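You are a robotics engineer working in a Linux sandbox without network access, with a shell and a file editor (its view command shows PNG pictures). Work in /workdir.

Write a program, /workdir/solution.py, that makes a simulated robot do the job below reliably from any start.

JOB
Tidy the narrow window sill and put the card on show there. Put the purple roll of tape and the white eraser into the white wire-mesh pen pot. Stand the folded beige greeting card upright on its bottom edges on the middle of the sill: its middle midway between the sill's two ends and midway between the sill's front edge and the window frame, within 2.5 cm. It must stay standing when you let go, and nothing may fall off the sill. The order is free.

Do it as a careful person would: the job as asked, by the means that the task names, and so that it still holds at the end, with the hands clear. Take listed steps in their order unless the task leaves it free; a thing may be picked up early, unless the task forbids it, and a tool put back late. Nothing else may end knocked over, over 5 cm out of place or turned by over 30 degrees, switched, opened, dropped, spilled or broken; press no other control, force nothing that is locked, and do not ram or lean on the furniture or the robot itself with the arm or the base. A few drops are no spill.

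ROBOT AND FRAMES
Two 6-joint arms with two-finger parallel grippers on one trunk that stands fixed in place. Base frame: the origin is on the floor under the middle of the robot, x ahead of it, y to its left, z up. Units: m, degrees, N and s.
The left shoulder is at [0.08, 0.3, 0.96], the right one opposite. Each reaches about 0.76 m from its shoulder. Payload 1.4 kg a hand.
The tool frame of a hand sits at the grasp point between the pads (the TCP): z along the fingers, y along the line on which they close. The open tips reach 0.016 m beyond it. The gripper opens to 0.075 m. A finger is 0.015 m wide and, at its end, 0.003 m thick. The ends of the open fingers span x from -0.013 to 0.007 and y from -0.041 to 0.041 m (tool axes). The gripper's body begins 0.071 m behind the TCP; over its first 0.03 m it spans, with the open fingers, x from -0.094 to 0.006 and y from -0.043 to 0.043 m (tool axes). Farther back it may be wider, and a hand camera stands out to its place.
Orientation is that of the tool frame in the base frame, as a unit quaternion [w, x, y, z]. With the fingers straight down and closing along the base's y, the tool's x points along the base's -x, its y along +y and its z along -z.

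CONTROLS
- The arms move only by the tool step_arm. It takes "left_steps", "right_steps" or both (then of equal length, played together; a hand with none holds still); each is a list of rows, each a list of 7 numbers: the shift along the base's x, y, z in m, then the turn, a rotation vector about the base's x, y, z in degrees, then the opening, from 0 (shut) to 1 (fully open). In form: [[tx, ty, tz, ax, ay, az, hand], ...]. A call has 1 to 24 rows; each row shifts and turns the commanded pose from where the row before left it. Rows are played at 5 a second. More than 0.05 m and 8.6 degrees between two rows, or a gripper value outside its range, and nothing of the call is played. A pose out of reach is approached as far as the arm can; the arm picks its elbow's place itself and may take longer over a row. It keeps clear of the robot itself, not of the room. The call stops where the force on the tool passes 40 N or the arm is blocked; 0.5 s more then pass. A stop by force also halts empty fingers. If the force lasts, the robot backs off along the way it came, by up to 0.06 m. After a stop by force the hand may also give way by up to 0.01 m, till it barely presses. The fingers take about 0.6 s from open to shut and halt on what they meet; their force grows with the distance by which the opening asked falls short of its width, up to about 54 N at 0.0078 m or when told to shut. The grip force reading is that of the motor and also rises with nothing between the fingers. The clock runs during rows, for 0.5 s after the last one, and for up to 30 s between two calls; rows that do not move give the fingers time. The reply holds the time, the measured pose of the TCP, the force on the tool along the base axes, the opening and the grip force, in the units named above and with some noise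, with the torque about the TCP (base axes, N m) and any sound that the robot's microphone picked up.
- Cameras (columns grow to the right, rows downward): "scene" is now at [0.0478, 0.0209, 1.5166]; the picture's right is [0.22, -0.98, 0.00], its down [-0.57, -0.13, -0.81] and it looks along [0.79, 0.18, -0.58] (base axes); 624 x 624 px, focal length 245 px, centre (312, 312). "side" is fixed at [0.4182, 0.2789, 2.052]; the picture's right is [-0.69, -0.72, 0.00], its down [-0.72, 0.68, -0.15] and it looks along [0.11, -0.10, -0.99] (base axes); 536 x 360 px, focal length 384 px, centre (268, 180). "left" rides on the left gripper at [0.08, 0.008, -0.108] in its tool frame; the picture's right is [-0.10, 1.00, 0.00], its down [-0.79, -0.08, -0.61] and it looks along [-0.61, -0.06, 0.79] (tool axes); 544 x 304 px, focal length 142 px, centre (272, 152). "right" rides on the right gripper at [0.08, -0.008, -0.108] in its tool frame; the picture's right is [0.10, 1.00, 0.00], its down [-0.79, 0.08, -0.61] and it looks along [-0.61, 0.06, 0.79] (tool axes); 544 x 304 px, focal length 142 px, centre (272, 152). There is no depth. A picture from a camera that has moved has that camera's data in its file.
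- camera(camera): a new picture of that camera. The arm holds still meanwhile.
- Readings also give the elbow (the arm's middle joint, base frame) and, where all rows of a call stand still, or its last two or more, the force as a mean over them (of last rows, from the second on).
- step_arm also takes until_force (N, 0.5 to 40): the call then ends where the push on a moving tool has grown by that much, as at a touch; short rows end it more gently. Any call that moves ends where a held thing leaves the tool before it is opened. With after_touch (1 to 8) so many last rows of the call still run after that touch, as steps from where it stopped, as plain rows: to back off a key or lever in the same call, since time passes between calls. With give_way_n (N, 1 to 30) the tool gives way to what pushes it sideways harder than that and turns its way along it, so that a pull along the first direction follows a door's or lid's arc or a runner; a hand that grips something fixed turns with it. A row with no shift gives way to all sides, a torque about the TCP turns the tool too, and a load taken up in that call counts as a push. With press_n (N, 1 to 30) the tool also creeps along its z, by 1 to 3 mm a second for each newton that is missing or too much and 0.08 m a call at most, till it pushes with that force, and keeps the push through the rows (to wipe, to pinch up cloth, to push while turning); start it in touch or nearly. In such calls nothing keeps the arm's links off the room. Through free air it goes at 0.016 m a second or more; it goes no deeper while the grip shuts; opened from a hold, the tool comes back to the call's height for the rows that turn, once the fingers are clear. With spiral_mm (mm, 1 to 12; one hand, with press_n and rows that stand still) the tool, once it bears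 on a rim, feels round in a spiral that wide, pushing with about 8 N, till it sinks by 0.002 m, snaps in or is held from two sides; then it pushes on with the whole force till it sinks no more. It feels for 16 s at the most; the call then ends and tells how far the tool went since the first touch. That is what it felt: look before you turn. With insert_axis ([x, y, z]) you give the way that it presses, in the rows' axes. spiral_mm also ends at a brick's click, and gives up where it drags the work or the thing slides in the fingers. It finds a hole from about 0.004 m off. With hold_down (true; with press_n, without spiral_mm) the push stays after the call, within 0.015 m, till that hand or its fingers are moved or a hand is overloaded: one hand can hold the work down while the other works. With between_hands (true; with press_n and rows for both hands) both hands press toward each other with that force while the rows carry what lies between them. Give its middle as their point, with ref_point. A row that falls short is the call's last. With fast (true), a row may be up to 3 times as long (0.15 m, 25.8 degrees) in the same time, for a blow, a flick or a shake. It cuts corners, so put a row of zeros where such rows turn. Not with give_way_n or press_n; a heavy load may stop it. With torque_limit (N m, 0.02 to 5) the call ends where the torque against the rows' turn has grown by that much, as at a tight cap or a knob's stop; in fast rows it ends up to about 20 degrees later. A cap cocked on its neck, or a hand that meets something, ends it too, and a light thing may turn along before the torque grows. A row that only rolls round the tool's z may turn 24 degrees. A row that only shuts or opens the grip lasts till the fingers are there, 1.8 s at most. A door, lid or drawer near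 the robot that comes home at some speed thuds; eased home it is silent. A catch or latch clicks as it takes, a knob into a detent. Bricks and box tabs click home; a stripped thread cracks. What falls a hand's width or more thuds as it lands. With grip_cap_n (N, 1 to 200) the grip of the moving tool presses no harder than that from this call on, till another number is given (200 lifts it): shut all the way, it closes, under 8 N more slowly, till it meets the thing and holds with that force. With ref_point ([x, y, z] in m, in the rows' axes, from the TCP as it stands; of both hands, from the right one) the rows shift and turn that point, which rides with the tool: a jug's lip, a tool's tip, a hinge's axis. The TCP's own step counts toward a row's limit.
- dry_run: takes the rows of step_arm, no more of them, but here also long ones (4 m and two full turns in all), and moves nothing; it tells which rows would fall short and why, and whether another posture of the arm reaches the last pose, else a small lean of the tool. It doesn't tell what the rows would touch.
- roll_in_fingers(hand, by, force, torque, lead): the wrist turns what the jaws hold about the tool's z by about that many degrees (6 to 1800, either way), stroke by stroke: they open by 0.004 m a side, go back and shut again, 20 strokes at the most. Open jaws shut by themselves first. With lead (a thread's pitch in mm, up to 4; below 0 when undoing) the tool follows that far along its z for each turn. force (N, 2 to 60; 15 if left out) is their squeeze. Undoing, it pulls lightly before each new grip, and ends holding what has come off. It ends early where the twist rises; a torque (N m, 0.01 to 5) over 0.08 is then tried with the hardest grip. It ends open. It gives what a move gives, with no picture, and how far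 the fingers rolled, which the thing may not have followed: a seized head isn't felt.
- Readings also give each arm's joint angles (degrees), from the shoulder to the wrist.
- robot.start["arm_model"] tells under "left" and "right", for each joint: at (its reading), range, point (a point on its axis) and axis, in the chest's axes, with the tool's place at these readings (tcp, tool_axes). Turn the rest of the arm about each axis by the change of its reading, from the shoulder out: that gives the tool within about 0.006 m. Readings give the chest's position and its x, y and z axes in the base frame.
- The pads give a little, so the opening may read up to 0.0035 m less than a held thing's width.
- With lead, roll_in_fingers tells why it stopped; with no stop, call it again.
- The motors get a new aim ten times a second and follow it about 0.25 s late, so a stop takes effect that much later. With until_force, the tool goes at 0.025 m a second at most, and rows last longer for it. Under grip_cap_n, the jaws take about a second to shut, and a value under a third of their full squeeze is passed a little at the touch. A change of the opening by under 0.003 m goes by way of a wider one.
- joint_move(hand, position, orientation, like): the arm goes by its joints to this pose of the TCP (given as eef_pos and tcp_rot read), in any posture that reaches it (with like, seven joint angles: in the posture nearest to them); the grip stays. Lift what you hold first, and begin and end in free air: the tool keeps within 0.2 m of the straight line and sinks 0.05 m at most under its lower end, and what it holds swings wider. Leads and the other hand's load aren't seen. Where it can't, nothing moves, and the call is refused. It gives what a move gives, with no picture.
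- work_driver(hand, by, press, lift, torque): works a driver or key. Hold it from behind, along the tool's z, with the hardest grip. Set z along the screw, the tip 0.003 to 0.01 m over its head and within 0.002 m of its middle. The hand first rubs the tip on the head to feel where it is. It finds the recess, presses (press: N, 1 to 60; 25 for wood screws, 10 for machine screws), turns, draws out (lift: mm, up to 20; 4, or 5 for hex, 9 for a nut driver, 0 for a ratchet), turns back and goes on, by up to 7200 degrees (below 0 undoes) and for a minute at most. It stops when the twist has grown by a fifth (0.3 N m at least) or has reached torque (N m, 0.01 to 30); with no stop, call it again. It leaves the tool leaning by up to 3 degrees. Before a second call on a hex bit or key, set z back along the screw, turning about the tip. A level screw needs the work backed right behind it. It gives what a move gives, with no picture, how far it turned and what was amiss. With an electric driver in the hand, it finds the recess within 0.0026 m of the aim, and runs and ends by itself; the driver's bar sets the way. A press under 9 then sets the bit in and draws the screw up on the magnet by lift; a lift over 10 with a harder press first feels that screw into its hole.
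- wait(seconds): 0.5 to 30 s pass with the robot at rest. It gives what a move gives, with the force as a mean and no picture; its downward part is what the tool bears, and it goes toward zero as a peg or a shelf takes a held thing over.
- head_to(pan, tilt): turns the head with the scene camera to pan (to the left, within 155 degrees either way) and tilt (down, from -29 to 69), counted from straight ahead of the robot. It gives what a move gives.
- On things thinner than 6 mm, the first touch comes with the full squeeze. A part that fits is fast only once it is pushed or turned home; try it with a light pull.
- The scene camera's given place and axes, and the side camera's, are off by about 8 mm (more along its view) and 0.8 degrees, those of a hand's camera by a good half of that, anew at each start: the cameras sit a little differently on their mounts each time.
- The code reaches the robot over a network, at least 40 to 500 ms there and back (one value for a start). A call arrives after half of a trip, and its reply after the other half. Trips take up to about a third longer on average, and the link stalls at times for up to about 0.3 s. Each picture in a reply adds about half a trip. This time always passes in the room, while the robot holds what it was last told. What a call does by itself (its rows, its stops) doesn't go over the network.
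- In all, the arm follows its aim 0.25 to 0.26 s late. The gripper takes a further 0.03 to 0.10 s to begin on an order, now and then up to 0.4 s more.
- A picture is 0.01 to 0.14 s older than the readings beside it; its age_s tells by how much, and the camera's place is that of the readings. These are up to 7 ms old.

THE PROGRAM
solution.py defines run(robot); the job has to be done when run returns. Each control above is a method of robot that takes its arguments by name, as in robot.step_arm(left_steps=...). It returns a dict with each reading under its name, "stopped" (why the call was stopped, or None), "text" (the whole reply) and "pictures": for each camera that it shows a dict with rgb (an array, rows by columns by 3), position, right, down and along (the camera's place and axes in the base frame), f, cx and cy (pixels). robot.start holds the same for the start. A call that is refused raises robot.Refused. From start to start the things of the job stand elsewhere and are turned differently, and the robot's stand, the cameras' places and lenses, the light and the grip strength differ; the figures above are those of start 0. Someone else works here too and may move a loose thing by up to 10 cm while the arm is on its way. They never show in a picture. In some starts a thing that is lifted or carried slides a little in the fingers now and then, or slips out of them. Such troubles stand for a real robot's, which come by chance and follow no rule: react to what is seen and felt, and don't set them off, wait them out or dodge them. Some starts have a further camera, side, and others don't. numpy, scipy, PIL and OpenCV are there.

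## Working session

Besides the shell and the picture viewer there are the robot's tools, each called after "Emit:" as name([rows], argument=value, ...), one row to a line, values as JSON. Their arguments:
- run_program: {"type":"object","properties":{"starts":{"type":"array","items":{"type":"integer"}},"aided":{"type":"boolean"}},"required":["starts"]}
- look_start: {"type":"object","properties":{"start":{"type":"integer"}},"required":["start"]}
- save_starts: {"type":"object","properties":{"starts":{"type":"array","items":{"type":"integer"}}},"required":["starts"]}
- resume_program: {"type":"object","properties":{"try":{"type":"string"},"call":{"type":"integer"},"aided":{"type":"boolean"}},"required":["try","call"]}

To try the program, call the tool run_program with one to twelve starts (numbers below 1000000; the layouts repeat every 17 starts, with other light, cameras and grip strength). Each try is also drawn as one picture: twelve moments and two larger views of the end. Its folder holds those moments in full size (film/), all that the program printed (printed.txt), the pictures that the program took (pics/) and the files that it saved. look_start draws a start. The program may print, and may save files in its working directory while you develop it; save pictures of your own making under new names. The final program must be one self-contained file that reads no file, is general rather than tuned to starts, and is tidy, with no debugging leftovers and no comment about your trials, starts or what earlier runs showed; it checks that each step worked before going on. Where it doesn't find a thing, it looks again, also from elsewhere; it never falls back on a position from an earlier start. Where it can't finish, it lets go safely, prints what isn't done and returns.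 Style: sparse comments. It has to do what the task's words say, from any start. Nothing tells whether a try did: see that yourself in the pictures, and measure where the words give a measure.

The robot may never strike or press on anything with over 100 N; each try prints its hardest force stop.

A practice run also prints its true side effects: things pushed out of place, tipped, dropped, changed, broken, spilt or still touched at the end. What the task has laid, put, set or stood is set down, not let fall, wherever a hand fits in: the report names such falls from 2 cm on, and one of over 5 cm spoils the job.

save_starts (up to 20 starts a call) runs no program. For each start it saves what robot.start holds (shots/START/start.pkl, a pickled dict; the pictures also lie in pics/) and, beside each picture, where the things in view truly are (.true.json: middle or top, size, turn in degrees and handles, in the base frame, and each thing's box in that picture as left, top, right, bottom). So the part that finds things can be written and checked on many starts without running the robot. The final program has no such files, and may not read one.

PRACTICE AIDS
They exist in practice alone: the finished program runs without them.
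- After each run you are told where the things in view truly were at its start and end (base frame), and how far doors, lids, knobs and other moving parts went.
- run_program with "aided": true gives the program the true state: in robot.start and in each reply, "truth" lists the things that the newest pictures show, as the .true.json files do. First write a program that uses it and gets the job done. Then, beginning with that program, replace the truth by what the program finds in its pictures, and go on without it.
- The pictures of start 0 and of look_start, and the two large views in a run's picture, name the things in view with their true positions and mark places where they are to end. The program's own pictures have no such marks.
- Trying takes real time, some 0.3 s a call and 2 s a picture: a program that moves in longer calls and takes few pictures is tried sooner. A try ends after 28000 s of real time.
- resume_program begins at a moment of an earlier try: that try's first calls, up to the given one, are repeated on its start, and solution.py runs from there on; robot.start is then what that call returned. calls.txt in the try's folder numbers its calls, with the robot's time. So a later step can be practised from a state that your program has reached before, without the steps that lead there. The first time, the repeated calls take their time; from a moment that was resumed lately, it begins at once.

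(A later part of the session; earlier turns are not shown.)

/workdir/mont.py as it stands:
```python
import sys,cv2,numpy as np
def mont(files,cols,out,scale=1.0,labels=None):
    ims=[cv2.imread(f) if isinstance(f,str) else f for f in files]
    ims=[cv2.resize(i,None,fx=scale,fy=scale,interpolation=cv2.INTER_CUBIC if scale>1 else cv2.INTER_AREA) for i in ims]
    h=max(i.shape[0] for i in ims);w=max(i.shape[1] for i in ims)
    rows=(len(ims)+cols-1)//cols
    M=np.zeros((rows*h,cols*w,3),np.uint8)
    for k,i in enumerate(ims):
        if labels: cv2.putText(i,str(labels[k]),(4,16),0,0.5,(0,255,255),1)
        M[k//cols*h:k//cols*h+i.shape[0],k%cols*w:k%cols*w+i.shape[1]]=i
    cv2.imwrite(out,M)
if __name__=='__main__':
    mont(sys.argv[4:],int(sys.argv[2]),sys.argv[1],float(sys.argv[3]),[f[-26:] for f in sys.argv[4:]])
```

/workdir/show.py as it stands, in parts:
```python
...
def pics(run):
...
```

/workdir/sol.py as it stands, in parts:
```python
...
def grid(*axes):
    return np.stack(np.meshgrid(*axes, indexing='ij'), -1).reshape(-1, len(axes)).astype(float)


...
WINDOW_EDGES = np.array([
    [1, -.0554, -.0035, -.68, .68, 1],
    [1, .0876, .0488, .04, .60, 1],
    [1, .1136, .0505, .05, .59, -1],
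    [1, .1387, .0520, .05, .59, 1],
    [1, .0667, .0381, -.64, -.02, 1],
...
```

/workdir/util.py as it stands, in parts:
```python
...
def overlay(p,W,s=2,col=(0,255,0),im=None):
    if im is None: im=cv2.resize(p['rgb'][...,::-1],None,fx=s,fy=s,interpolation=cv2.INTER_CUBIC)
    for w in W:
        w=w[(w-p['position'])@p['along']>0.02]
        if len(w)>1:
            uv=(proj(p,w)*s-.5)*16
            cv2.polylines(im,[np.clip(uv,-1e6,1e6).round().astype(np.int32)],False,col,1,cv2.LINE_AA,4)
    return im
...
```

```bash
cd /workdir && cat src/f_plan.py src/g_ctl.py src/h_job.py dev.py
```

```text
class Grasp:
    """A hand pose round a thing, the pose to come from, the width to expect and the load that results."""

    def __init__(self, room, root, thing):
        self.thing, place = thing, room.places[thing]
        make = {TAPE: self.round_tape, CARD: self.on_card}.get(thing, self.round_eraser)
        poses, back, cost, settled, width = make(place)

        def room_of(i):
            gaps = [room.clearance(root, shifted(poses[i], k * back[i]), target=thing) for k in (0, 0.5, 1)]
            if thing is CARD:
                R, t = CARD.frames(settled[i])
                gaps.append(room.gap(CARD.hull @ R.transpose(0, 2, 1) + t[:, None], (CARD,)).min(1) + 0.012)
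            return np.minimum.reduce(gaps)

        i, self.room = room.best(cost, room_of, 0.014)
        self.pose, self.before, self.width = poses[i], shifted(poses[i], back[i]), width[i]
        self.place, self.load = place, Load(thing, settled[i], poses[i])

    @staticmethod
    def low_poses(middle, heading, tilt, short, opening, slant, above):
        at = middle - (0.004 + short[:, None]) * ahead(heading) + np.outer(tip_drop(tilt) + above, UP)
        back = 0.045 * (np.outer(np.cos(slant), UP) - np.sin(slant)[:, None] * ahead(heading))
        return np.c_[at, heading, tilt, opening], back

    def round_tape(self, place):
        heading, tilt, short, opening, slant = grid(steps(90, 5), np.arange(20, 76, 2.5), [0, .004],
                                                    [.054, .062], [0.3, 1.0]).T
        poses, back = self.low_poses(place * [1, 1, 0], heading, tilt, short, opening, slant, 0.001)
        cost = 5e-5 * np.abs(heading) + 1e-4 * np.abs(tilt - 38) + 0.8 * short + 0.001 * slant
        return poses, back, cost, np.tile(place, (len(poses), 1)), np.full(len(poses), 2 * TAPE.radius)

    def round_eraser(self, place):
        length, thickness, _ = self.thing.size
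        tilts, slants = np.arange(15, 71, 5), [0.3, 1.0]
        across = grid([-360, -180, 0, 180, 360], steps(24, 6), tilts, [-.008, 0, .008, .016],
                      thickness + np.array([.018, .03]), slants)
        endwise = grid([-270, -90, 90, 270], steps(8, 4), tilts, [0, .004], [FULL_OPENING], slants)
        rows = np.r_[across, endwise]
        rows = rows[np.abs(np.degrees(place[2]) + rows[:, 0] + rows[:, 1]) < 110]
        quarter, askew, tilt, short, opening, slant = rows.T
        heading, endwise = np.degrees(place[2]) + quarter + askew, quarter % 180 != 0
        middle = place * [1, 1, 0] - (short * ~endwise)[:, None] * ahead(heading - askew)
        poses, back = self.low_poses(middle, heading, tilt, short * endwise, opening, slant, -0.001)
        cost = (2e-5 * np.abs(heading) + 1e-4 * np.abs(tilt - 32) + 0.3 * np.abs(short) + 0.001 * slant
                + 2e-5 * askew ** 2 + endwise * (0.006 + 0.5 * short))
        settled = np.c_[np.tile(place[:2], (len(rows), 1)), place[2] + np.radians(askew)]
        return poses, back, cost, settled, np.where(endwise, length, thickness)

    def on_card(self, place):
        """Pinches a panel by its free edge, flat, with one finger inside the fold."""
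        panel, askew, tilt, z, opening = grid([0, 1], steps(15, 5), np.arange(50, 96, 5), [.085, .105, .125],
                                              [.032, .044]).T
        edge = np.where(panel[:, None], CARD.rear, CARD.front)
        inward = unit(CARD.fold - edge)
        pinch = edge + 0.016 * inward
        heading = (np.degrees(place[2] + np.arctan2(inward[:, 1], inward[:, 0])) + askew + 180) % 360 - 180
        poses = np.c_[CARD.place(pinch, place) + np.outer(z, UP), heading, tilt, opening]
        yaw = place[2] + np.radians(askew)
        foot = poses[:, :3] - (turn(np.outer(yaw, UP)) @ pinch[..., None])[..., 0]
        cost = 1e-4 * np.abs(tilt - 65) + 0.05 * np.abs(z - 0.105) + 6e-4 * np.abs(askew)
        return poses, -0.055 * ahead(heading), cost, np.c_[foot[:, :2], yaw], np.zeros(len(poses))


def plan_view(room, root, grasp):
    """A pose near the grasp from which the hand camera looks down on the thing."""
    pose, tall = grasp.pose, grasp.thing is CARD
    turned, tilt, back, rise = grid([0, 0.25, 0.5, 1], np.arange(25, 71, 5), [.075, .11, .15] if tall else [0, .025, .05, .08],
                                    [0, .02, .04] if tall else [.05, .07, .1, .13]).T
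    heading = pose[3] * (1 - turned)
    at = pose[:3] - back[:, None] * ahead(heading) + np.outer(rise, UP)
    poses = np.c_[at, heading, tilt, np.full(len(at), pose[5])]
    eye = carried(LENS[:1, :3], poses)[:, 0, 2]
    cost = (0.1 * stride(poses, grasp.before) + 0.5 * (0.1 - eye).clip(0) + 2e-4 * (np.abs(heading) - 55).clip(0)
            + 4e-4 * (tilt - 55).clip(0))
    i, gap = room.best(cost, lambda i: room.clearance(root, poses[i]), ROOMY)
    return poses[i], gap


def plan_release(room, root, load, width):
    """The pose that holds a load deepest in the pot's mouth, the pose over it, and the room there."""
    heading, tilt, z = grid(steps(75, 7.5), np.arange(15, 96, 5), np.arange(0.06, 0.135, 0.005)).T
    poses = np.c_[np.zeros((len(z), 3)), heading, tilt, np.full(len(z), min(width + 0.012, FULL_OPENING))]
    poses[:, :3] = room.places[POT] * [1, 1, 0] + np.outer(z, UP) - axes(poses) @ load.middle
    lowest = carried(load.hull, poses)[..., 2].min(1)
    rise = np.outer((POT.height + 0.016 - lowest).clip(0.01), UP)
    cost = 0.35 * z + 2e-5 * np.abs(heading) + 3e-5 * np.abs(tilt - load.tilt) + 2e-4 * (tilt - 60).clip(0)

    def room_of(i):
        return np.minimum.reduce([room.clearance(root, shifted(poses[i], k * rise[i]), load, into=POT)
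                                  for k in (0, 0.33, 0.67, 1)])

    i, gap = room.best(cost, room_of, 0.012)
    return poses[i], shifted(poses[i], rise[i]), gap


def plan_setting(room, root, load, places, cost, opening):
    """Picks one of several places (x, y, yaw) for a load; gives the hand's pose, the place and the room."""
    heading = (np.degrees(places[:, 2]) - load.twist + 180) % 360 - 180
    poses = np.c_[np.zeros((len(places), 3)), heading, np.full(len(places), load.tilt), np.full(len(places), opening)]
    poses[:, :3] = places * [1, 1, 0] - axes(poses) @ load.t

    def room_of(i):
        overhang = carried(load.hull, poses[i])[..., 0].min(1) - SILL_FRONT
        return np.minimum.reduce([room.clearance(root, shifted(poses[i], 0.008 * UP), load), overhang,
                                  room.clearance(root, poses[i]) + 0.002])

    i, gap = room.best(cost, room_of, 0.014)
    return poses[i], places[i], gap


# ---------------------------------------------------------------- arms

class Dropped(Stuck):
    """The load has left the fingers."""


def reading(reply, hand):
    w, x, y, z = reply[hand + '_tcp_rot']
    return np.array(reply[hand + '_eef_pos'], float), Rotation.from_quat([x, y, z, w]).as_matrix()


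def hide_hand(view, p, R, opening):
    finger = np.array([[.007, 0, .018], [-.005, 0, .016], [.007, .004, .016], [.007, .027, -.062],
                       [.007, 0, -.07], [-.06, 0, -.04], [-.06, .02, -.07]]) + [0, opening / 2, 0]
    for part in (finger, finger * [1, -1, 1], grid([-.1, .009], [-.046, .046], [-.062, -.1]),
                 grid([-.07, -.012], [-.032, .032], [-.1, -.2])):
        view.hide(part @ R.T + p)


class Arm:
    """Moves one hand in the sill's frame. Its pictures keep a Kalman filter of the readings' errors:
    an offset for each joint and a shift of the whole arm."""

    def __init__(self, robot, hand):
        self.robot, self.hand, self.side = robot, hand, 1 if hand == 'left' else -1
        self.base = np.array(robot.start['chest position']) + [0.06, 0.3 * self.side, 0]
        self.origin = np.zeros(3)
        self.error = np.zeros(9)
        self.doubt = np.diag(np.r_[np.radians([0.6, 1.1, 0.8, 2.2, 1.8, 3.0]), 0.006, 0.006, 0.009] ** 2)
        self.load, self.opening, self.parked, self.oriented = None, FULL_OPENING, False, False
        self.note(robot.start)
        view = View(robot.start['pictures'][hand])
        p, R = self.read
        view.p, view.R = (view.p - p) @ R, R.T @ view.R
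        shift, match = view.mount()
        self.eye, self.eye_axes = view.p + shift * (match > 0.45), view.R

    @property
    def root(self):
        return self.base - self.origin + self.error[6:]

    def note(self, reply):
        self.read = self.aimed = reading(reply, self.hand)
        self.width, self.grip = reply[self.hand + '_grip_width'], reply[self.hand + '_grasp_force']

    def jacobian(self, p, R, offset=np.zeros(3)):
        places, joints, _ = posture(self.base, p, R)
        return np.block([[np.cross(joints, p + R @ offset - places).T, np.eye(3)], [joints.T, np.zeros((3, 3))]])

    def true(self, p, R):
        e = self.jacobian(p, R) @ self.error
        return p - self.origin + e[:3], turn(e[3:]) @ R

    def as_read(self, pose):
        p, R = pose[:3] + self.origin, axes(pose)
        for _ in range(3):
            e = self.jacobian(p, R) @ self.error
            p, R = pose[:3] + self.origin - e[:3], turn(-e[3:]) @ axes(pose)
        return p, R

    def pose(self):
        p, R = self.true(*self.read)
        heading = np.degrees(np.arctan2(-R[0, 1], R[1, 1]))
        return np.r_[p, heading, np.degrees(np.arctan2(R[:, 2] @ ahead(heading), -R[2, 2])), self.opening]

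    def play(self, rows, **options):
        for i in range(0, len(rows), 24):
            reply = self.robot.step_arm(**{self.hand + '_steps': np.round(rows[i:i + 24], 5).tolist()}, **options)
            self.note(reply)
            if self.load is not None and not self.holding(reply):
                self.load = None
                raise Dropped('it left the fingers')
            if reply['stopped']:
                raise Stuck(f"the {self.hand} arm was stopped: {reply['stopped']}")

    def holding(self, reply):
        if self.load.thing is CARD:
            return not reply['stopped'] or 'force' in str(reply['stopped'])
        return self.width > 0.007

    def move(self, poses, pace=0.03, touching=False):
        """Straight legs through the poses, at a pace in m a row; a held load stays gripped."""
        (p, R), last, rows = self.aimed, self.pose(), []
        for pose in poses:
            if rows and stride(last, pose) < 1e-6:
                continue
            if self.load is None:
                self.opening = pose[5]
            n = int(np.ceil(max(np.linalg.norm(pose[:3] - last[:3]) / pace,
                                np.linalg.norm(pose[3:5] - last[3:5]) / min(6.5, 300 * pace), 1)))
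            fingers = 0.0 if self.load is not None else self.opening / FULL_OPENING
            for k in range(1, n + 1):
                q, S = self.as_read(last + (pose - last) * k / n)
                step = np.r_[q - p, np.degrees(turn_of(S @ R.T))]
                parts = int(max(np.linalg.norm(step[:3]) / 0.045, np.linalg.norm(step[3:]) / 8)) + 1
                rows += [np.r_[step / parts, fingers]] * parts
                p, R = q, S
            rows.append(np.r_[np.zeros(6), fingers])
            last = pose
        self.parked = False
        self.play(rows[:-1])
        if touching:
            self.aimed = p, R

    def settle(self, pose, within=0.002):
        """Makes up for what the soft joints leave undone."""
        for _ in range(4):
            miss = self.pose() - pose
            if np.linalg.norm(miss[:3]) < within and np.abs(miss[3:5]).max() < 600 * within:
                return
            if np.linalg.norm(miss[:3]) > 0.04:
                break
            self.move([pose])
        if np.linalg.norm((self.pose() - pose)[:3]) > within + 0.008:
            raise Stuck(f'the {self.hand} hand does not get to its place')

    def set_fingers(self, opening, rows=2, **options):
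        aimed, self.opening = self.aimed, opening
        self.play([np.r_[np.zeros(6), opening / FULL_OPENING]] * rows, **options)
        self.aimed = aimed

    def look(self):
        """A picture from the hand, located against the window."""
        view = View(self.robot.camera(camera=self.hand)['pictures'][self.hand])
        self.doubt = self.doubt + np.diag(np.r_[np.radians([.12, .1, .1, .15, .2, .2]), [.001] * 3] ** 2)
        J = self.jacobian(*self.read, self.eye)
        p, R = self.true(*self.read)
        view.p, view.R = eye, eye_axes = p + R @ self.eye, R @ self.eye_axes
        hide_hand(view, p, R, self.width)
        if self.load is not None:
            view.hide(self.load.hull @ R.T + p)
        spread = np.sqrt(np.diag(J @ self.doubt @ J.T))
        noise, support = view.locate(np.clip(3 * spread[:3], 0.005, 0.03), np.clip(np.degrees(3 * spread[3:].max()), 1.5, 10))
        miss = np.r_[view.p - eye, turn_of(view.R @ eye_axes.T)]
        noise = noise + np.diag([0.0007] * 3 + [0.0017] * 3) ** 2
        if support > 0.8:
            S = J @ self.doubt @ J.T + noise
            S = S + noise * max(0, miss @ np.linalg.solve(S, miss) / 20 - 1)
            gain = self.doubt @ J.T @ np.linalg.inv(S)
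            self.error, self.doubt = self.error + gain @ miss, self.doubt - gain @ J @ self.doubt
            self.oriented = True
        p, R = self.true(*self.read)
        view.p, view.R = p + R @ self.eye, R @ self.eye_axes
        view.prepare()
        return view

    def rest_pose(self):
        return np.r_[self.root + [0.19, 0.12 * self.side, -0.12], 20 * self.side, 0, FULL_OPENING]

    def ready_pose(self):
        return np.r_[self.root + [0.26, 0.02 * self.side, 0.12], 0, 30, FULL_OPENING]


# ---------------------------------------------------------------- the job

GOAL, TOLERANCE = np.array([0.002, 0.0]), 0.011
GRIP_FORCE = 25


class Job:
    def __init__(self, robot):
        self.robot, self.room, self.places = robot, Room(), None
        self.places = self.room.places
        self.arms = [Arm(robot, 'left'), Arm(robot, 'right')]
        self.origin, self.stowed = None, set()

    # ---- looking

    def head_view(self, pan=0):
        self.robot.head_to(pan=pan, tilt=40)
        view = View(self.robot.camera(camera='scene')['pictures']['scene'])
        given = view.p
        if self.origin is None:
            view.p = given - [0.55, 0.05, 0.95]
            support = view.locate([0.15, 0.25, 0.08], 3)[1]
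        else:
            view.p = given - self.origin
            support = view.locate([0.025] * 3, 3)[1]
        if support < 3:
            return None
        if self.origin is None:
            self.origin = given - view.p
            for arm in self.arms:
                arm.origin = self.origin
        view.prepare()
        return view

    def read_view(self, view, things, anywhere=()):
        """Updates the places of these things from a picture; returns those that it shows."""
        seen = set()
        for thing in (STAMP, CARD, POT, TAPE, ERASER):
            if thing in things and thing not in self.stowed:
                place, score = thing.find(view, None if thing in anywhere else self.places.get(thing))
                if score > thing.enough:
                    self.places[thing] = place
                    seen.add(thing)
            if thing in self.places:
                view.hide(thing.place(thing.hull, self.places[thing]))
        return seen

    def survey(self):
        """Clears the arms from the head's view and finds everything anew."""
        for arm in self.arms:
            self.park(arm)
        everything = (STAMP, CARD, POT, TAPE, ERASER)
        for pan in (0, 18, -18):
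            view = self.head_view(pan)
            if view is not None:
                self.places.clear()
                if {CARD, POT} <= self.read_view(view, everything, everything):
                    return
        if self.origin is None:
            raise Stuck('the window sill is not in sight')

    def overview(self, arm, y):
        self.go(arm, np.array([-0.13, y, 0.15, 0, 30, FULL_OPENING]), 0.01)
        return arm.look()

    def search(self, thing):
        """Looks along the sill with the hand cameras till it sees the thing."""
        for arm, offset in ((0, 0), (0, -0.2), (0, 0.18), (1, 0.1), (1, -0.12)):
            arm = self.arms[arm]
            view = self.overview(arm, arm.root[1] + offset)
            if thing in self.read_view(view, {POT, thing}, {thing}):
                return
        raise Stuck(f'the {thing.name} is not in sight')

    def look_near(self, arm, thing):
        """Refreshes what stands round the hand; gives how far the thing has moved, or None if unseen."""
        before, at = self.places[thing], arm.pose()
        near = {t for t, place in self.places.items() if t in (POT, TAPE, ERASER) and abs(place[1] - at[1]) < 0.2}
        if thing in self.read_view(arm.look(), near | {thing}):
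            return np.linalg.norm((self.places[thing] - before)[:2])
        return None

    # ---- moving

    def go(self, arm, pose, within=0.004, target=None):
        for other in self.arms:
            if other is not arm:
                self.park(other)
        if arm.parked:
            arm.move([arm.ready_pose()], 0.04)
        path = self.room.route(arm.root, arm.pose(), pose, arm.load, target)
        arm.move(path, 0.03 if arm.load is None else 0.018)
        arm.settle(pose, within)

    def park(self, arm):
        if not arm.parked:
            if arm.pose()[2] > arm.root[2] - 0.04:
                self.go(arm, arm.ready_pose(), 0.03)
            arm.move([arm.rest_pose()], 0.04)
            arm.parked = True

    def pick(self, arm, thing):
        if not arm.oriented:
            self.read_view(self.overview(arm, arm.root[1] - 0.05 * arm.side), {POT, thing})
        for _ in range(5):
            grasp = self.grasp(arm, thing)
            self.go(arm, plan_view(self.room, arm.root, grasp)[0])
            moved = self.look_near(arm, thing)
            if moved is None:
                del self.places[thing]
                raise Stuck(f'the {thing.name} is not where it was')
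            if moved > 0.012:
                continue
            grasp = self.grasp(arm, thing)
            self.go(arm, grasp.before, 0.003)
            if carried(arm.eye[None], grasp.before)[0, 2] < 0.045 or (self.look_near(arm, thing) or 0) < 0.008:
                break
        else:
            raise Stuck(f'the {thing.name} does not keep still')
        grasp = self.grasp(arm, thing)
        if stride(arm.pose(), grasp.before) > 0.008:
            self.go(arm, grasp.before, 0.003)
        over = shifted(grasp.pose, UP * (0 if thing is CARD else 0.006))
        arm.move([over], 0.01)
        arm.settle(over)
        if thing is not CARD:
            arm.move([grasp.pose], 0.004, touching=True)
        arm.set_fingers(0, 5, grip_cap_n=GRIP_FORCE)
        if abs(arm.width - grasp.width) > 0.006:
            arm.set_fingers(grasp.pose[5])
            arm.move([grasp.before], 0.012)
            raise Stuck(f'the fingers missed the {thing.name}')
        del self.places[thing]
        arm.load, arm.opening = grasp.load, arm.width
        return grasp

    def grasp(self, arm, thing):
        grasp = Grasp(self.room, arm.root, thing)
        if grasp.room < 0.002:
            raise Stuck(f'no room to take the {thing.name}')
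        return grasp

    def lift(self, arm, grasp):
        pose = shifted(grasp.pose, 0.012 * UP)
        pose[5] = arm.opening
        arm.move([pose], 0.005)

    def stow(self, arm, grasp):
        load = arm.load
        for _ in range(5):
            inside, over, gap = plan_release(self.room, arm.root, load, grasp.width)
            if gap < 0.003:
                raise Stuck('the pot is out of reach')
            view = over.copy()
            view[2], view[4] = max(over[2], 0.14), min(over[4], 60)
            if self.room.clearance(arm.root, view[None], load)[0] < 0.008:
                view = over
            self.go(arm, view)
            moved = self.look_near(arm, POT)
            if moved is None:
                raise Stuck('the pot is not where it was')
            if moved < 0.006:
                break
        else:
            raise Stuck('the pot does not keep still')
        inside, over, gap = plan_release(self.room, arm.root, load, grasp.width)
        self.go(arm, over, 0.002)
        arm.move([inside], 0.006)
        arm.settle(inside, 0.003)
        arm.load = None
        arm.set_fingers(inside[5], 4)
        arm.move([shifted(over, 0.01 * UP)], 0.012)
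        self.stowed.add(load.thing)

    def set_down(self, arm, grasp, places, cost):
        load = arm.load
        pose, place, gap = plan_setting(self.room, arm.root, load, places, cost, grasp.pose[5])
        if gap < 0.002:
            raise Stuck(f'no room to set the {load.thing.name} down')
        self.go(arm, shifted(pose, 0.012 * UP), 0.003)
        arm.look()
        arm.settle(shifted(pose, 0.012 * UP))
        arm.move([shifted(pose, -0.002 * UP)], 0.004, touching=True)
        arm.load = None
        self.places[load.thing] = place
        arm.set_fingers(0.5 * (grasp.width + pose[5]))
        arm.set_fingers(pose[5])
        back = turn(np.radians(pose[3] - grasp.pose[3]) * UP) @ (grasp.before - grasp.pose)[:3]
        arm.move([shifted(pose, back + 0.003 * UP)], 0.012)

    # ---- steps

    def taker(self, thing):
        return max(self.arms, key=lambda arm: min(Grasp(self.room, arm.root, thing).room, 0.007))

    def put_in_pot(self, thing):
        arm = self.taker(thing)
        grasp = self.pick(arm, thing)
        self.lift(arm, grasp)
        self.stow(arm, grasp)

    def stand_card(self):
        arm = self.taker(CARD)
        grasp = self.pick(arm, CARD)
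        self.lift(arm, grasp)
        places = grid([GOAL[0]], steps(0.5, 0.02), np.radians(steps(20, 5)))
        self.set_down(arm, grasp, places, 0.1 * np.abs(places[:, 1]) + 0.02 * np.abs(places[:, 2]))

    def undone(self):
        left = [thing for thing in (TAPE, ERASER) if thing not in self.stowed]
        if CARD not in self.places or np.linalg.norm(self.places[CARD][:2] - GOAL) > TOLERANCE:
            left.append(CARD)
        return left

    def work(self):
        self.survey()
        for _ in range(12):
            if not self.undone():
                return
            try:
                thing = self.undone()[0]
                for needed in (POT, thing):
                    if needed not in self.places:
                        self.search(needed)
                if thing is CARD:
                    self.stand_card()
                    self.survey()
                else:
                    self.put_in_pot(thing)
            except Stuck as trouble:
                print(trouble)
                self.survey()


def run(robot):
    job = Job(robot)
    job.work()
    print('not done:', [thing.name for thing in job.undone()])


# ======== development wrapper
import pickle, traceback, time
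_NAMES = {'tape roll': 'washi tape roll', 'stamp': 'rubber stamp', 'pen pot': 'pen pot', 'eraser': 'eraser', 'card': 'greeting card'}
_D = dict(T={}, n=0, log=[], clock=0, job=None)
_D['txt'] = []
def _say(*a): _D['txt'].append('[%d %.0f] ' % (_D['n'], _D['clock']) + ' '.join(map(str, a)))
_print = print
def print(*a): _say('PRINT', *a); _print(*a)
def _f(v, k=1000, n=0): return '(' + ' '.join(f'{x:.{n}f}' for x in np.atleast_1d(v) * k) + ')'
def _p(p): return _f(p[:3]) + _f(p[3:5], 1) + _f(p[5])
class _Robot:
    def __init__(s, r):
        s._r, s.start, s.Refused = r, r.start, r.Refused
        s._take(r.start); _D['log'].append(('start', {}, dict(r.start)))
    def _take(s, r):
        _D['T'].update({t['name']: t for t in r.get('truth', [])}); _D['clock'] = r.get('clock') or _D['clock']
    def __getattr__(s, name):
        def call(**kw):
            r = getattr(s._r, name)(**kw); _D['n'] += 1; s._take(r); _D['log'].append((name, kw, dict(r)))
            if r.get('stopped'): _say('STOPPED', r['stopped'])
            for l in r['text'].split('\n'):
                if 'heard' in l: _say(l)
            return r
        return call
def _true(th):
    t = _D['T'].get(_NAMES[th.name])
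    if t is None or 'window sill' not in _D['T']: return None
    c = np.array(t['centre']) - _D['T']['window sill']['top']
    return np.r_[c[:2], np.radians(t['yaw'] - 90) if th is CARD else np.radians(t['yaw']) if th is ERASER else 0]
def _wrap(cls, name, after):
    f = getattr(cls, name)
    def g(s, *a, **k):
        r = f(s, *a, **k); after(s, r, *a, **k); return r
    setattr(cls, name, g)
def _found(th, r, view, near=None, *a):
    x, sc = r; g = _true(th); e = ''
    if x is not None and g is not None:
        d = x - g; m = np.pi if isinstance(th, Eraser) else 2 * np.pi; e = 'err' + _f(d[:2]) + _f((d[2] + m / 2) % m - m / 2, 57.3)
    _say('  find', th.name, 'None' if x is None else _f(x[:2]) + _f(x[2], 57.3), '%.2f' % sc, '' if sc > th.enough else 'LOW', e)
    view.found = getattr(view, 'found', []) + [(th.name, x, sc)]
    _D.setdefault('views', {})[_D['n']] = dict(p=view.p, R=view.R, found=view.found, free=np.packbits(view.free > .5))
_wrap(Thing, 'find', _found)
_loc = View.locate
def _locate(s, span, ts):
    p, R = s.p, s.R; C, q = _loc(s, span, ts)
    _say('  locate', _f(span), '%.1f' % ts, 'shift', _f(s.p - p), _f(turn_of(s.R @ R.T), 57.3, 1), 'sd', _f(np.sqrt(np.diag(C))[:3], n=1), 'q %.1f' % q); return C, q
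View.locate = _locate
_wrap(Arm, 'look', lambda s, r: _say('look', s.hand, _p(s.pose()), 'eye z %.0f' % (r.p[2] * 1000)))
_wrap(Arm, 'move', lambda s, r, poses, *a, **k: _say('move', s.hand[0], ' '.join(_p(p) for i, p in enumerate(poses) if i == len(poses) - 1 or stride(p, poses[i + 1]) > 1e-6), 'miss', _f((s.pose() - poses[-1])[:3], n=1), _f((s.pose() - poses[-1])[3:5], 1, 1), 'w %.1f' % (s.width * 1000) if s.load else ''))
_wrap(Arm, 'set_fingers', lambda s, r, o, *a, **k: _say('fingers', '%.0f' % (o * 1000), 'w %.1f' % (s.width * 1000), s.grip, _p(s.pose())))
_wrap(Job, 'grasp', lambda s, r, *a: _say('grasp', r.thing.name, _p(r.pose), 'room %.0f' % (r.room * 1000)))
_run = run
def run(robot):
    t = time.time()
    try:
        _run(_Robot(robot))
    except BaseException:
        print(traceback.format_exc())
    finally:
        open('trace.txt', 'w').write('\n'.join(_D['txt']) + '\n')
        pickle.dump(dict(log=_D['log'], views=_D.get('views', {})), open('log.pkl', 'wb'))
```

```bash
cd /workdir && ls runs | tail -20 && head -70 runs/006*_4/trace.txt 2>/dev/null | cut -c1-220
```

```text
004_start15
004_start2
004_start3
004_start4
004_start5
004_start6
004_start8
005_start1
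006_start0
006_start11
006_start14
006_start15
006_start2
006_start3
006_start4
006_start5
006_start6
006_start7
006_start8
006_start9
```

```bash
cd /workdir && head -60 runs/006_start4/trace.txt | cut -c1-220; echo ......; head -80 runs/006_start7/trace.txt | cut -c1-220
```

```text
[1 2] move l (250 420 840)(20 0)(75) miss (2.5 0.3 2.2) (0.0 0.4) 
[2 4] move r (250 -420 840)(-20 0)(75) miss (2.1 -1.4 2.3) (0.1 0.8) 
[4 5]   locate (150 250 80) 3.0 shift (51 53 2) (-0.0 0.0 0.3) sd (0.6 0.7 1.7) q 9.6
[4 5]   find stamp (-10 356)(0) 0.32  err(-10 -5)(0)
[4 5]   find card (21 -260)(-0) 1.07  err(-0 1)(-0)
[4 5]   find pen pot (-14 235)(0) 0.52  err(2 -0)(0)
[4 5]   find tape roll (-1 -21)(0) 0.89  err(1 1)(0)
[4 5]   find eraser (-54 651)(-92) 0.41  err(-64 577)(81)
[5 12] move l (-179 323 132)(0 30)(75) miss (-2.6 2.2 -5.6) (-0.1 -0.9) 
[6 14] move l (-181 325 127)(-0 29)(75) (-130 253 150)(0 30)(75) miss (-0.6 -2.8 3.5) (-0.1 0.6) 
[7 14]   locate (30 29 30) 8.4 shift (-4 -1 -2) (1.5 -2.1 -2.3) sd (0.3 0.7 0.9) q 8.1
[7 14] look left (-133 245 156)(-2 33)(75) eye z 204
[7 14]   find pen pot (-16 234)(0) 0.40  err(-0 -1)(0)
[7 14]   find tape roll (-3 -21)(0) 0.85  err(-1 1)(0)
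[7 14] grasp tape roll (-7 -21 18)(0 38)(62) room 15
[8 18] move l (-133 245 156)(-2 33)(62) (-32 -21 68)(0 40)(62) miss (-1.4 1.1 3.5) (-0.1 -0.0) 
[9 18]   locate (10 7 9) 1.5 shift (-0 1 -4) (0.5 0.2 -0.2) sd (0.5 1.1 1.1) q 4.7
[9 18] look left (-35 -20 68)(-0 40)(62) eye z 99
[9 18]   find tape roll (-2 -22)(0) 0.88  err(-0 0)(0)
[9 18] grasp tape roll (-6 -22 18)(0 38)(62) room 15
[10 20] move l (-35 -20 68)(-0 40)(62) (-20 -22 61)(0 38)(62) miss (0.4 -0.5 0.7) (0.2 0.6) 
[11 20]   locate (5 5 5) 1.5 shift (-0 -2 -1) (-0.1 -0.2 -0.1) sd (0.4 1.0 1.2) q 4.3
[11 20] look left (-20 -24 62)(0 38)(62) eye z 97
[11 20]   find tape roll (-3 -21)(0) 0.87  err(-1 1)(0)
[11 20] grasp tape roll (-7 -21 18)(0 38)(62) room 15
[12 22] move l (-7 -21 24)(0 38)(62) miss (-0.9 -0.1 -4.2) (-0.1 -0.9) 
[13 24] move l (-7 -21 24)(0 38)(62) miss (1.2 -1.2 -4.3) (0.0 -0.5) 
[14 25] move l (-7 -21 24)(0 38)(62) miss (0.6 -0.3 -3.2) (-0.0 -0.3) 
[15 26] move l (-7 -21 24)(0 38)(62) miss (-0.2 -0.3 0.2) (-0.2 0.1) 
[16 27] move l (-7 -21 18)(0 38)(62) miss (-0.5 1.1 1.8) (0.1 0.2) 
[17 30] fingers 0 w 40.8 21.7 (-7 -20 20)(0 38)(0)
[18 32] move l (-7 -21 30)(0 38)(41) miss (-0.6 1.0 5.2) (0.2 0.7) w 40.8
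[19 38] move l (-8 -20 35)(0 38)(54) (-21 234 180)(0 40)(54) (-21 234 140)(0 40)(54) miss (1.8 0.4 -1.6) (0.4 -0.8) w 40.8
[20 38]   locate (5 5 5) 1.5 shift (0 -0 0) (-0.2 0.0 0.2) sd (0.1 0.6 0.5) q 8.1
[20 38] look left (-18 235 139)(1 39)(41) eye z 172
[20 38]   find pen pot (-16 235)(0) 0.44  err(-0 -0)(0)
[21 40] move l (-18 235 139)(1 39)(54) (-21 235 133)(0 40)(54) miss (-0.4 -0.2 -0.4) (0.1 0.1) w 40.8
[22 42] move l (-21 235 123)(0 40)(54) miss (0.0 -0.4 0.0) (-0.3 0.2) w 40.8
[23 44] heard: thud
[23 44] fingers 54 w 53.8 0.2 (-21 234 122)(-0 40)(54)
[24 45] move l (-21 235 143)(0 40)(54) miss (-0.5 0.9 5.9) (-0.2 1.3) 
[24 45] grasp eraser (-55 647 15)(82 45)(52) room 13
[25 50] move l (-21 236 149)(-0 41)(52) (-67 625 65)(61 40)(52) miss (-0.9 -1.5 0.7) (-0.4 -0.3) 
[26 50]   locate (8 6 5) 1.5 shift (-0 -0 0) (-0.6 -0.0 0.0) sd (0.4 1.1 1.2) q 3.5
[26 50] look left (-68 623 65)(61 39)(52) eye z 98
[26 50]   find eraser (-56 645)(-89) 0.28 LOW err(-66 571)(84)
[26 50] PRINT the eraser is not where it was
[27 54] move l (-68 623 65)(61 39)(75) (-187 317 130)(0 30)(75) miss (3.2 2.2 -5.4) (0.6 -0.4) 
[28 56] move l (-257 417 -110)(20 0)(75) miss (0.7 -1.2 5.5) (-0.2 0.9) 
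[30 58]   locate (25 25 25) 3.0 shift (-0 -0 -0) (-0.0 0.0 0.3) sd (0.6 0.7 1.7) q 9.6
[30 58]   find stamp (-10 356)(0) 0.33  err(-10 -5)(0)
[30 58]   find card (20 -259)(-1) 1.08  err(-1 1)(-1)
[30 58]   find pen pot (-14 235)(0) 0.51  err(2 -0)(0)
[30 58]   find eraser (-54 651)(87) 0.41  err(-64 577)(80)
[30 58] grasp eraser (-55 647 15)(81 45)(52) room 13
[31 64] move l (-187 317 130)(0 30)(75) miss (-3.1 2.7 -4.8) (0.0 -1.1) 
[32 68] move l (-190 319 125)(0 29)(52) (-67 625 65)(61 40)(52) miss (1.9 -5.6 4.4) (-0.9 0.3) 
[33 69] move l (-67 625 65)(61 40)(52) miss (-1.7 0.4 0.7) (0.2 0.2) 
[34 69]   locate (5 5 5) 1.5 shift (0 -0 -0) (-0.4 -0.1 -0.2) sd (0.4 1.1 1.2) q 3.6
[34 69] look left (-68 625 65)(61 40)(52) eye z 96
......
[1 2] move l (250 420 840)(20 0)(75) miss (1.4 2.4 1.0) (0.1 0.2) 
[2 3] move r (250 -420 840)(-20 0)(75) miss (0.9 -1.2 0.6) (-0.2 0.8) 
[4 4]   locate (150 250 80) 3.0 shift (46 0 3) (-0.2 0.1 0.2) sd (0.7 0.6 1.8) q 9.0
[4 4]   find stamp (1 550)(0) 0.50  err(1 3)(0)
[4 4]   find card (-11 -265)(-1) 1.17  err(-0 -0)(-1)
[4 4]   find pen pot (31 357)(0) 0.44  err(1 -1)(0)
[4 4]   find tape roll (-13 152)(0) 0.79  err(-2 -1)(0)
[4 4]   find eraser (41 206)(-89) 0.73  err(0 -1)(-1)
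[5 10] move l (-184 270 133)(0 30)(75) miss (-2.1 0.6 -4.1) (-0.3 -0.6) 
[6 11] move l (-186 271 129)(-0 29)(75) (-130 200 150)(0 30)(75) miss (-0.9 -3.7 3.4) (-0.4 0.2) 
[7 11]   locate (30 28 30) 8.5 shift (-1 -5 -4) (-2.1 -4.4 1.6) sd (0.3 0.9 0.9) q 6.6
[7 11] look left (-128 193 159)(1 34)(75) eye z 201
[7 11]   find pen pot (30 358)(0) 0.54  err(0 -1)(0)
[7 11]   find tape roll (-10 152)(0) 0.79  err(1 -1)(0)
[7 11] grasp tape roll (-14 152 18)(0 38)(62) room 15
[8 14] move l (-128 193 159)(1 34)(62) (-39 152 68)(0 35)(62) miss (-0.2 3.1 5.2) (0.4 0.4) 
[9 15] move l (-39 152 68)(0 35)(62) miss (1.0 0.4 -0.4) (-0.1 0.4) 
[10 15]   locate (6 6 6) 1.5 shift (-2 1 -2) (0.0 0.3 -0.1) sd (0.5 1.0 1.3) q 4.3
[10 15] look left (-40 154 65)(-0 35)(62) eye z 106
[10 15]   find tape roll (-10 152)(0) 0.83  err(1 -1)(0)
[10 15]   find eraser (42 206)(-84) 0.61  err(1 -1)(4)
[10 15] grasp tape roll (-14 152 18)(0 38)(62) room 15
[11 16] move l (-40 154 65)(-0 35)(62) (-27 152 61)(0 38)(62) miss (-0.1 -1.4 -1.0) (0.1 -0.7) 
[12 16]   locate (5 5 5) 1.5 shift (-0 1 -0) (-0.0 0.1 -0.1) sd (0.5 1.0 1.2) q 4.6
[12 16] look left (-28 151 59)(-0 37)(62) eye z 96
[12 16]   find tape roll (-11 152)(0) 0.85  err(0 -1)(0)
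[12 16]   find eraser (41 205)(96) 0.60  err(-0 -2)(4)
[12 16] grasp tape roll (-15 152 18)(0 38)(62) room 15
[13 18] move l (-15 152 24)(0 38)(62) miss (0.4 -2.2 1.1) (0.1 0.4) 
[14 19] move l (-15 152 24)(0 38)(62) miss (0.2 0.4 -1.0) (-0.3 0.2) 
[15 20] move l (-15 152 18)(0 38)(62) miss (-0.8 0.2 -0.9) (-0.2 -0.3) 
[16 23] fingers 0 w 40.9 27.0 (-15 152 17)(-0 37)(0)
[17 24] move l (-15 152 30)(0 38)(41) miss (-1.7 -0.1 -6.1) (-0.2 -0.7) w 40.9
[18 29] move l (-16 152 114)(0 40)(54) (26 358 140)(0 40)(54) miss (0.2 -0.5 3.7) (0.4 0.4) w 40.9
[19 29]   locate (6 7 5) 1.5 shift (0 2 -0) (-0.4 0.1 -0.1) sd (0.2 1.0 0.5) q 5.3
[19 29] look left (26 358 143)(0 40)(41) eye z 172
[19 29]   find pen pot (28 359)(0) 0.42  err(-2 1)(0)
[19 29]   find eraser (40 208)(93) 0.72  err(-1 1)(1)
[20 31] move l (26 358 143)(0 40)(54) (24 359 133)(0 40)(54) miss (1.9 -0.2 -7.7) (0.2 -1.2) w 40.9
[21 32] move l (24 359 133)(0 40)(54) miss (-0.2 -0.1 -1.6) (-0.2 -0.3) w 40.9
[22 33] move l (24 359 123)(0 40)(54) miss (0.2 1.4 0.9) (0.0 0.3) w 40.9
[23 35] heard: thud
[23 35] fingers 54 w 53.9 0.1 (24 360 124)(0 40)(54)
[24 36] move l (24 359 143)(0 40)(54) miss (-1.6 -0.1 10.6) (0.0 1.6) 
[24 36] grasp eraser (36 208 16)(3 35)(75) room 11
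[25 38] move l (22 359 168)(0 42)(75) (11 207 106)(3 35)(75) (11 207 66)(3 35)(75) miss (2.1 0.8 -9.0) (-0.4 -1.6) 
[26 39] move l (11 207 66)(3 35)(75) miss (-0.1 1.1 0.9) (0.1 0.1) 
[27 39]   locate (5 5 5) 1.5 shift (1 -1 -0) (0.3 0.0 0.3) sd (0.2 0.7 0.8) q 4.7
[27 39] look left (12 208 67)(3 35)(75) eye z 107
[27 39]   find pen pot (31 358)(0) 0.37  err(1 -0)(0)
[27 39]   find eraser (41 207)(-87) 0.76  err(-0 0)(1)
[27 39] grasp eraser (37 207 16)(3 35)(75) room 12
[28 42] move l (12 208 67)(3 35)(75) (23 206 59)(3 35)(75) miss (-3.4 -0.1 6.8) (0.4 0.7) 
[29 42] move l (23 206 59)(3 35)(75) miss (-0.8 0.1 -1.6) (0.3 -0.1) 
[30 42]   locate (5 5 5) 1.5 shift (-4 -3 1) (0.3 -0.1 0.7) sd (0.2 0.6 0.8) q 4.4
[30 42] look left (20 206 59)(3 35)(75) eye z 100
[30 42]   find pen pot (27 361)(0) 0.31  err(-3 3)(0)
[30 42]   find eraser (39 207)(93) 0.77  err(-2 0)(1)
[30 42] grasp eraser (35 207 16)(3 35)(75) room 11
[31 44] move l (35 207 22)(3 35)(75) miss (2.2 -2.5 5.1) (-0.3 0.6) 
[32 45] move l (35 207 22)(3 35)(75) miss (0.9 -0.3 -1.4) (-0.1 0.1) 
[33 46] move l (35 207 16)(3 35)(75) miss (0.7 0.1 1.5) (-0.1 0.1) 
[34 49] fingers 0 w 61.0 27.0 (37 208 18)(3 36)(0)
[35 50] move l (35 207 28)(3 35)(61) miss (-1.0 1.5 -7.2) (0.1 -0.4) w 61.0
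[36 56] move l (9 208 140)(0 35)(74) (23 361 140)(0 35)(74) miss (-2.5 -0.7 -2.1) (0.2 -1.1) w 61.0
[37 56]   locate (5 5 5) 1.5 shift (5 4 2) (0.5 -3.9 -0.9) sd (0.2 1.4 1.3) q 3.2
[37 56] look left (24 361 142)(-0 35)(61) eye z 183
[37 56]   find pen pot (17 356)(0) 0.21 LOW err(-13 -2)(0)
[37 56] PRINT the pot is not where it was
[38 60] move l (24 361 142)(-0 35)(75) (-197 269 131)(0 30)(75) miss (4.5 1.1 -1.8) (-0.7 0.6) w 61.0
[39 62] move l (-267 369 -109)(20 0)(75) miss (0.4 -2.5 9.0) (0.0 1.0) w 61.0
[41 63]   locate (25 25 25) 3.0 shift (-0 -0 -0) (-0.2 0.0 0.2) sd (0.7 0.6 1.8) q 9.0
[41 63]   find stamp (1 550)(0) 0.51  err(1 4)(0)
[41 63]   find card (-11 -266)(-1) 1.17  err(0 -1)(-1)
[41 63]   find pen pot (31 357)(0) 0.43  err(1 -1)(0)
[41 63]   find eraser (-56 651)(-93) 0.40  err(213 287)(-22)
[41 63] grasp eraser (-60 651 15)(-3 50)(75) room 11
[42 68] move l (-197 269 131)(0 30)(75) miss (-1.4 3.0 -6.1) (0.3 -0.9) w 61.0
[44 74] move l (-198 272 124)(0 29)(75) (-85 651 85)(-0 50)(75) miss (0.9 -1.8 0.8) (-0.1 -0.2) w 61.0
[45 74]   locate (8 7 6) 1.5 shift (-1 3 -6) (-1.9 0.2 -0.3) sd (2.0 1.0 1.5) q 3.6
```

```bash
cd /workdir && cat show.py && python show.py 006_start4:4,26 006_start7:27,30,37 && echo ok
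```

```text
# show.py run[:call,call] ... : pictures with what was found drawn in
from util import *
import sol
from sol import *
TH={t.name:t for t in (TAPE,STAMP,POT,ERASER,CARD)}
def pics(run):
    D=pickle.load(open(f'runs/{run}/log.pkl','rb'));out={};T={}
    for n,(name,kw,r) in enumerate(D['log']):
        T={**T,**{t['name']:t for t in r.get('truth',[])}}
        if name=='camera':
            V=View(r['pictures'][kw['camera']]);V.cam=kw['camera'];V.T=T;V.found=[]
            if n in D['views']:
                d=D['views'][n];V.p,V.R,V.found=d['p'],d['R'],d['found']
            out[n]=V
    return out
def draw(V,s=1,crop=None,marks=True):
    p=dict(rgb=V.rgb,position=V.p,right=V.R[:,0],down=V.R[:,1],along=V.R[:,2],f=V.f,cx=V.centre[0]+.5,cy=V.centre[1]+.5)
    im=overlay(p,[],s)
    for n,x,sc in V.found*marks:
        if x is None or n not in TH: continue
        th=TH[n];R,t=th.frames(x,V.p);w,_=th.shown(((V.p-t)[:,None]@R)[:,0])
        im=overlay(p,list((th.strokes@R[0].T+t[0])[w[0]>0]),s,(0,255,0) if sc>th.enough else (0,0,255),im)
    if V.cam=='scene':
        c=int(V.pixel(np.array([0,0,.05]))[1]*s) if V.found else 300*s;im=im[max(0,c-152*s):c+152*s,40*s:584*s]
    return im
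if __name__=='__main__':
    ims=[];lab=[];s=1;marks=True
    for a in sys.argv[1:]:
        if a[0]=='-':
            if a=='-n':marks=False
            else:s=int(a[1:])
            continue
        run,_,calls=a.partition(':');P=pics(run)
        for n in (map(int,calls.split(',')) if calls else P):
            ims.append(draw(P[n],s,marks=marks));lab.append(f'{run[4:]}:{n}')
    mont(ims,min(len(ims),3 if s==1 else 2),'v/a.png',1,lab)
ok
```

View /workdir/v/a.png

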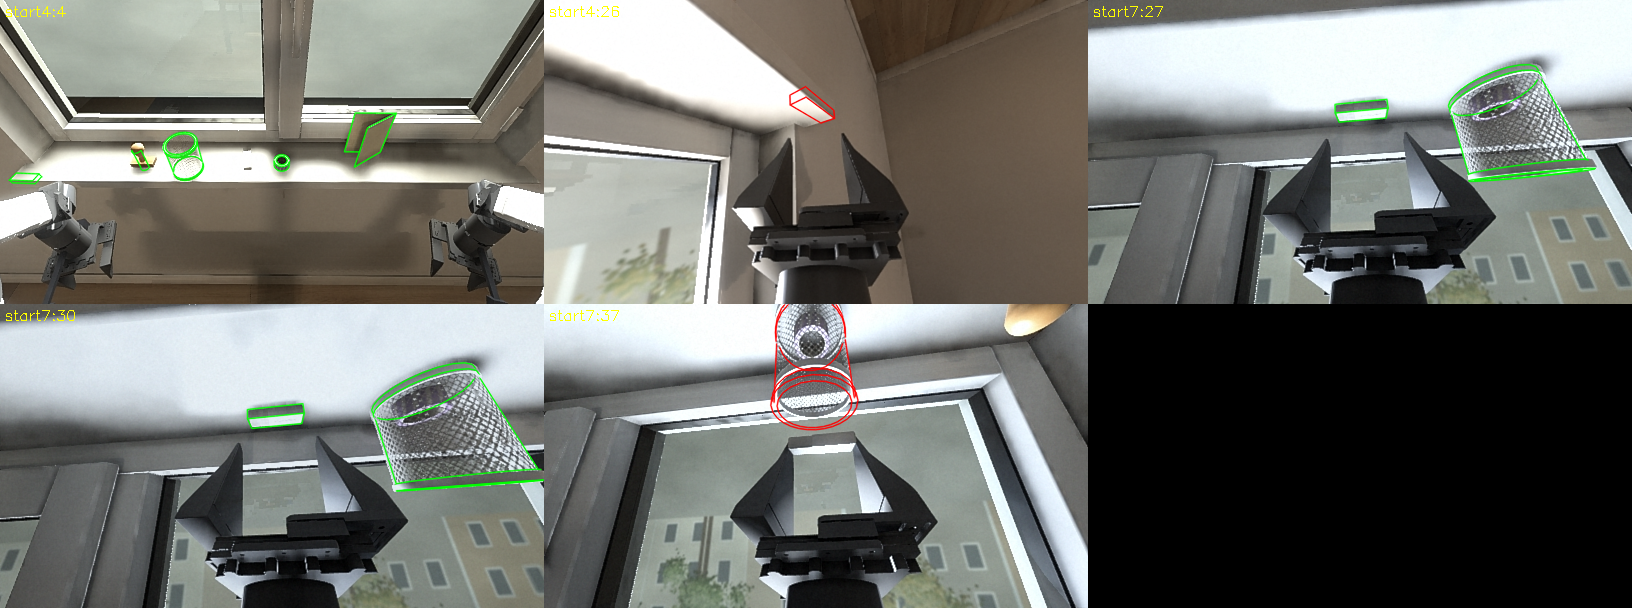

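```bash
cd /workdir && cat util.py && cat > t1.py <<'E'
from show import *
P=pics('006_start7')
ims=[]
for n in (19,37):
    V=P[n]
    p=dict(rgb=V.rgb,position=V.p,right=V.R[:,0],down=V.R[:,1],along=V.R[:,2],f=V.f,cx=V.centre[0]+.5,cy=V.centre[1]+.5)
    L=[]
    for axis,x,o,lo,hi,_ in WINDOW_EDGES:
        t=np.linspace(lo,hi,60)
        Q=grid([x],t,[o]) if axis==1 else grid([x],[o],t)
        L+=list(np.stack([Q[:-1],Q[1:]],1))
    ims.append(overlay(p,L,2,(0,255,0)))
    ims.append(overlay(p,[],2))
mont(ims,2,'v/a.png',1,['']*4)
E
python t1.py
```

```text
import pickle,json,glob,sys,numpy as np,cv2
from mont import mont
def load(i):
    s=pickle.load(open(f'shots/{i}/start.pkl','rb'))
    T={}
    for f in glob.glob(f'shots/{i}/pics/*.true.json'):
        for t in json.load(open(f))['things']: T[t['name']]=t
    return s,T
def proj(p,P):
    d=np.asarray(P,float)-p['position']
    z=d@p['along']
    return np.stack([p['cx']+p['f']*(d@p['right'])/z,p['cy']+p['f']*(d@p['down'])/z],-1)
def rect(p,z,x0,x1,y0,y1,res):
    xs=np.arange(x1,x0,-res);ys=np.arange(y1,y0,-res)
    X,Y=np.meshgrid(xs,ys,indexing='ij')
    uv=proj(p,np.stack([X,Y,np.full_like(X,z)],-1)).astype(np.float32)-0.5
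    return cv2.remap(p['rgb'],uv[...,0],uv[...,1],cv2.INTER_CUBIC)
from scipy.spatial.transform import Rotation as Ro
np.set_printoptions(precision=4,suppress=True,linewidth=150)
def hp(r,h):
    q=r[h+'_tcp_rot'];return np.array(r[h+'_eef_pos']),Ro.from_quat([*q[1:],q[0]]).as_matrix()
def circ(c,r,z,n=32):
    a=np.linspace(0,2*np.pi,n+1);return np.c_[c[0]+r*np.cos(a),c[1]+r*np.sin(a),np.full(n+1,z)]
def wires(T):
    W=[]
    x,y,z=T['window sill']['top']
    ys=np.linspace(y-.694,y+.694,60)
    for dx,dz in ((-.0575,0),(.085,0)): W.append(np.c_[np.full(60,x+dx),ys,np.full(60,z+dz)])
    for n,t in T.items():
        if 'size' not in t or 'centre' not in t: continue
        c=np.array(t['centre']);sz=np.array(t['size'])
        if n in('pen pot','washi tape roll'):
            for k in(-1,1):W.append(circ(c,sz[0]/2,c[2]+k*sz[2]/2))
        else:
            R=Ro.from_euler('z',t['yaw'],degrees=True).as_matrix()
            if n=='greeting card':
                B=np.array([[.0525,-.028],[-.0525,-.028],[.0365,.028]])
                for k in(-1,1):W.append(c+np.c_[B,np.full(3,k*.074)]@R.T)
                for b in B:W.append(c+np.array([[*b,-.074],[*b,.074]])@R.T)
            else:
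                B=np.array([[1,1],[1,-1],[-1,-1],[-1,1],[1,1]])*sz[:2]/2
                for k in(-1,1)[:2 if n=='eraser' else 1]:W.append(c+np.c_[B,np.full(5,k*sz[2]/2)]@R.T)
    return W
def overlay(p,W,s=2,col=(0,255,0),im=None):
    if im is None: im=cv2.resize(p['rgb'][...,::-1],None,fx=s,fy=s,interpolation=cv2.INTER_CUBIC)
    for w in W:
        w=w[(w-p['position'])@p['along']>0.02]
        if len(w)>1:
            uv=(proj(p,w)*s-.5)*16
            cv2.polylines(im,[np.clip(uv,-1e6,1e6).round().astype(np.int32)],False,col,1,cv2.LINE_AA,4)
    return im
def views(run):
    L=pickle.load(open(f'runs/{run}/log.pkl','rb'))
    T={t['name']:t for t in L[0][1].get('truth',[])};last=dict(L[0][1]);out=[]
    for tag,r in L[1:]:
        T={**T,**{t['name']:t for t in r.get('truth',[])}}
        if 'left_eef_pos' in r: last={**last,**r}
        for c,p in r.get('pictures',{}).items(): out.append(dict(tag=tag,cam=c,p=p,T=T,r=last,run=run))
    return out
```

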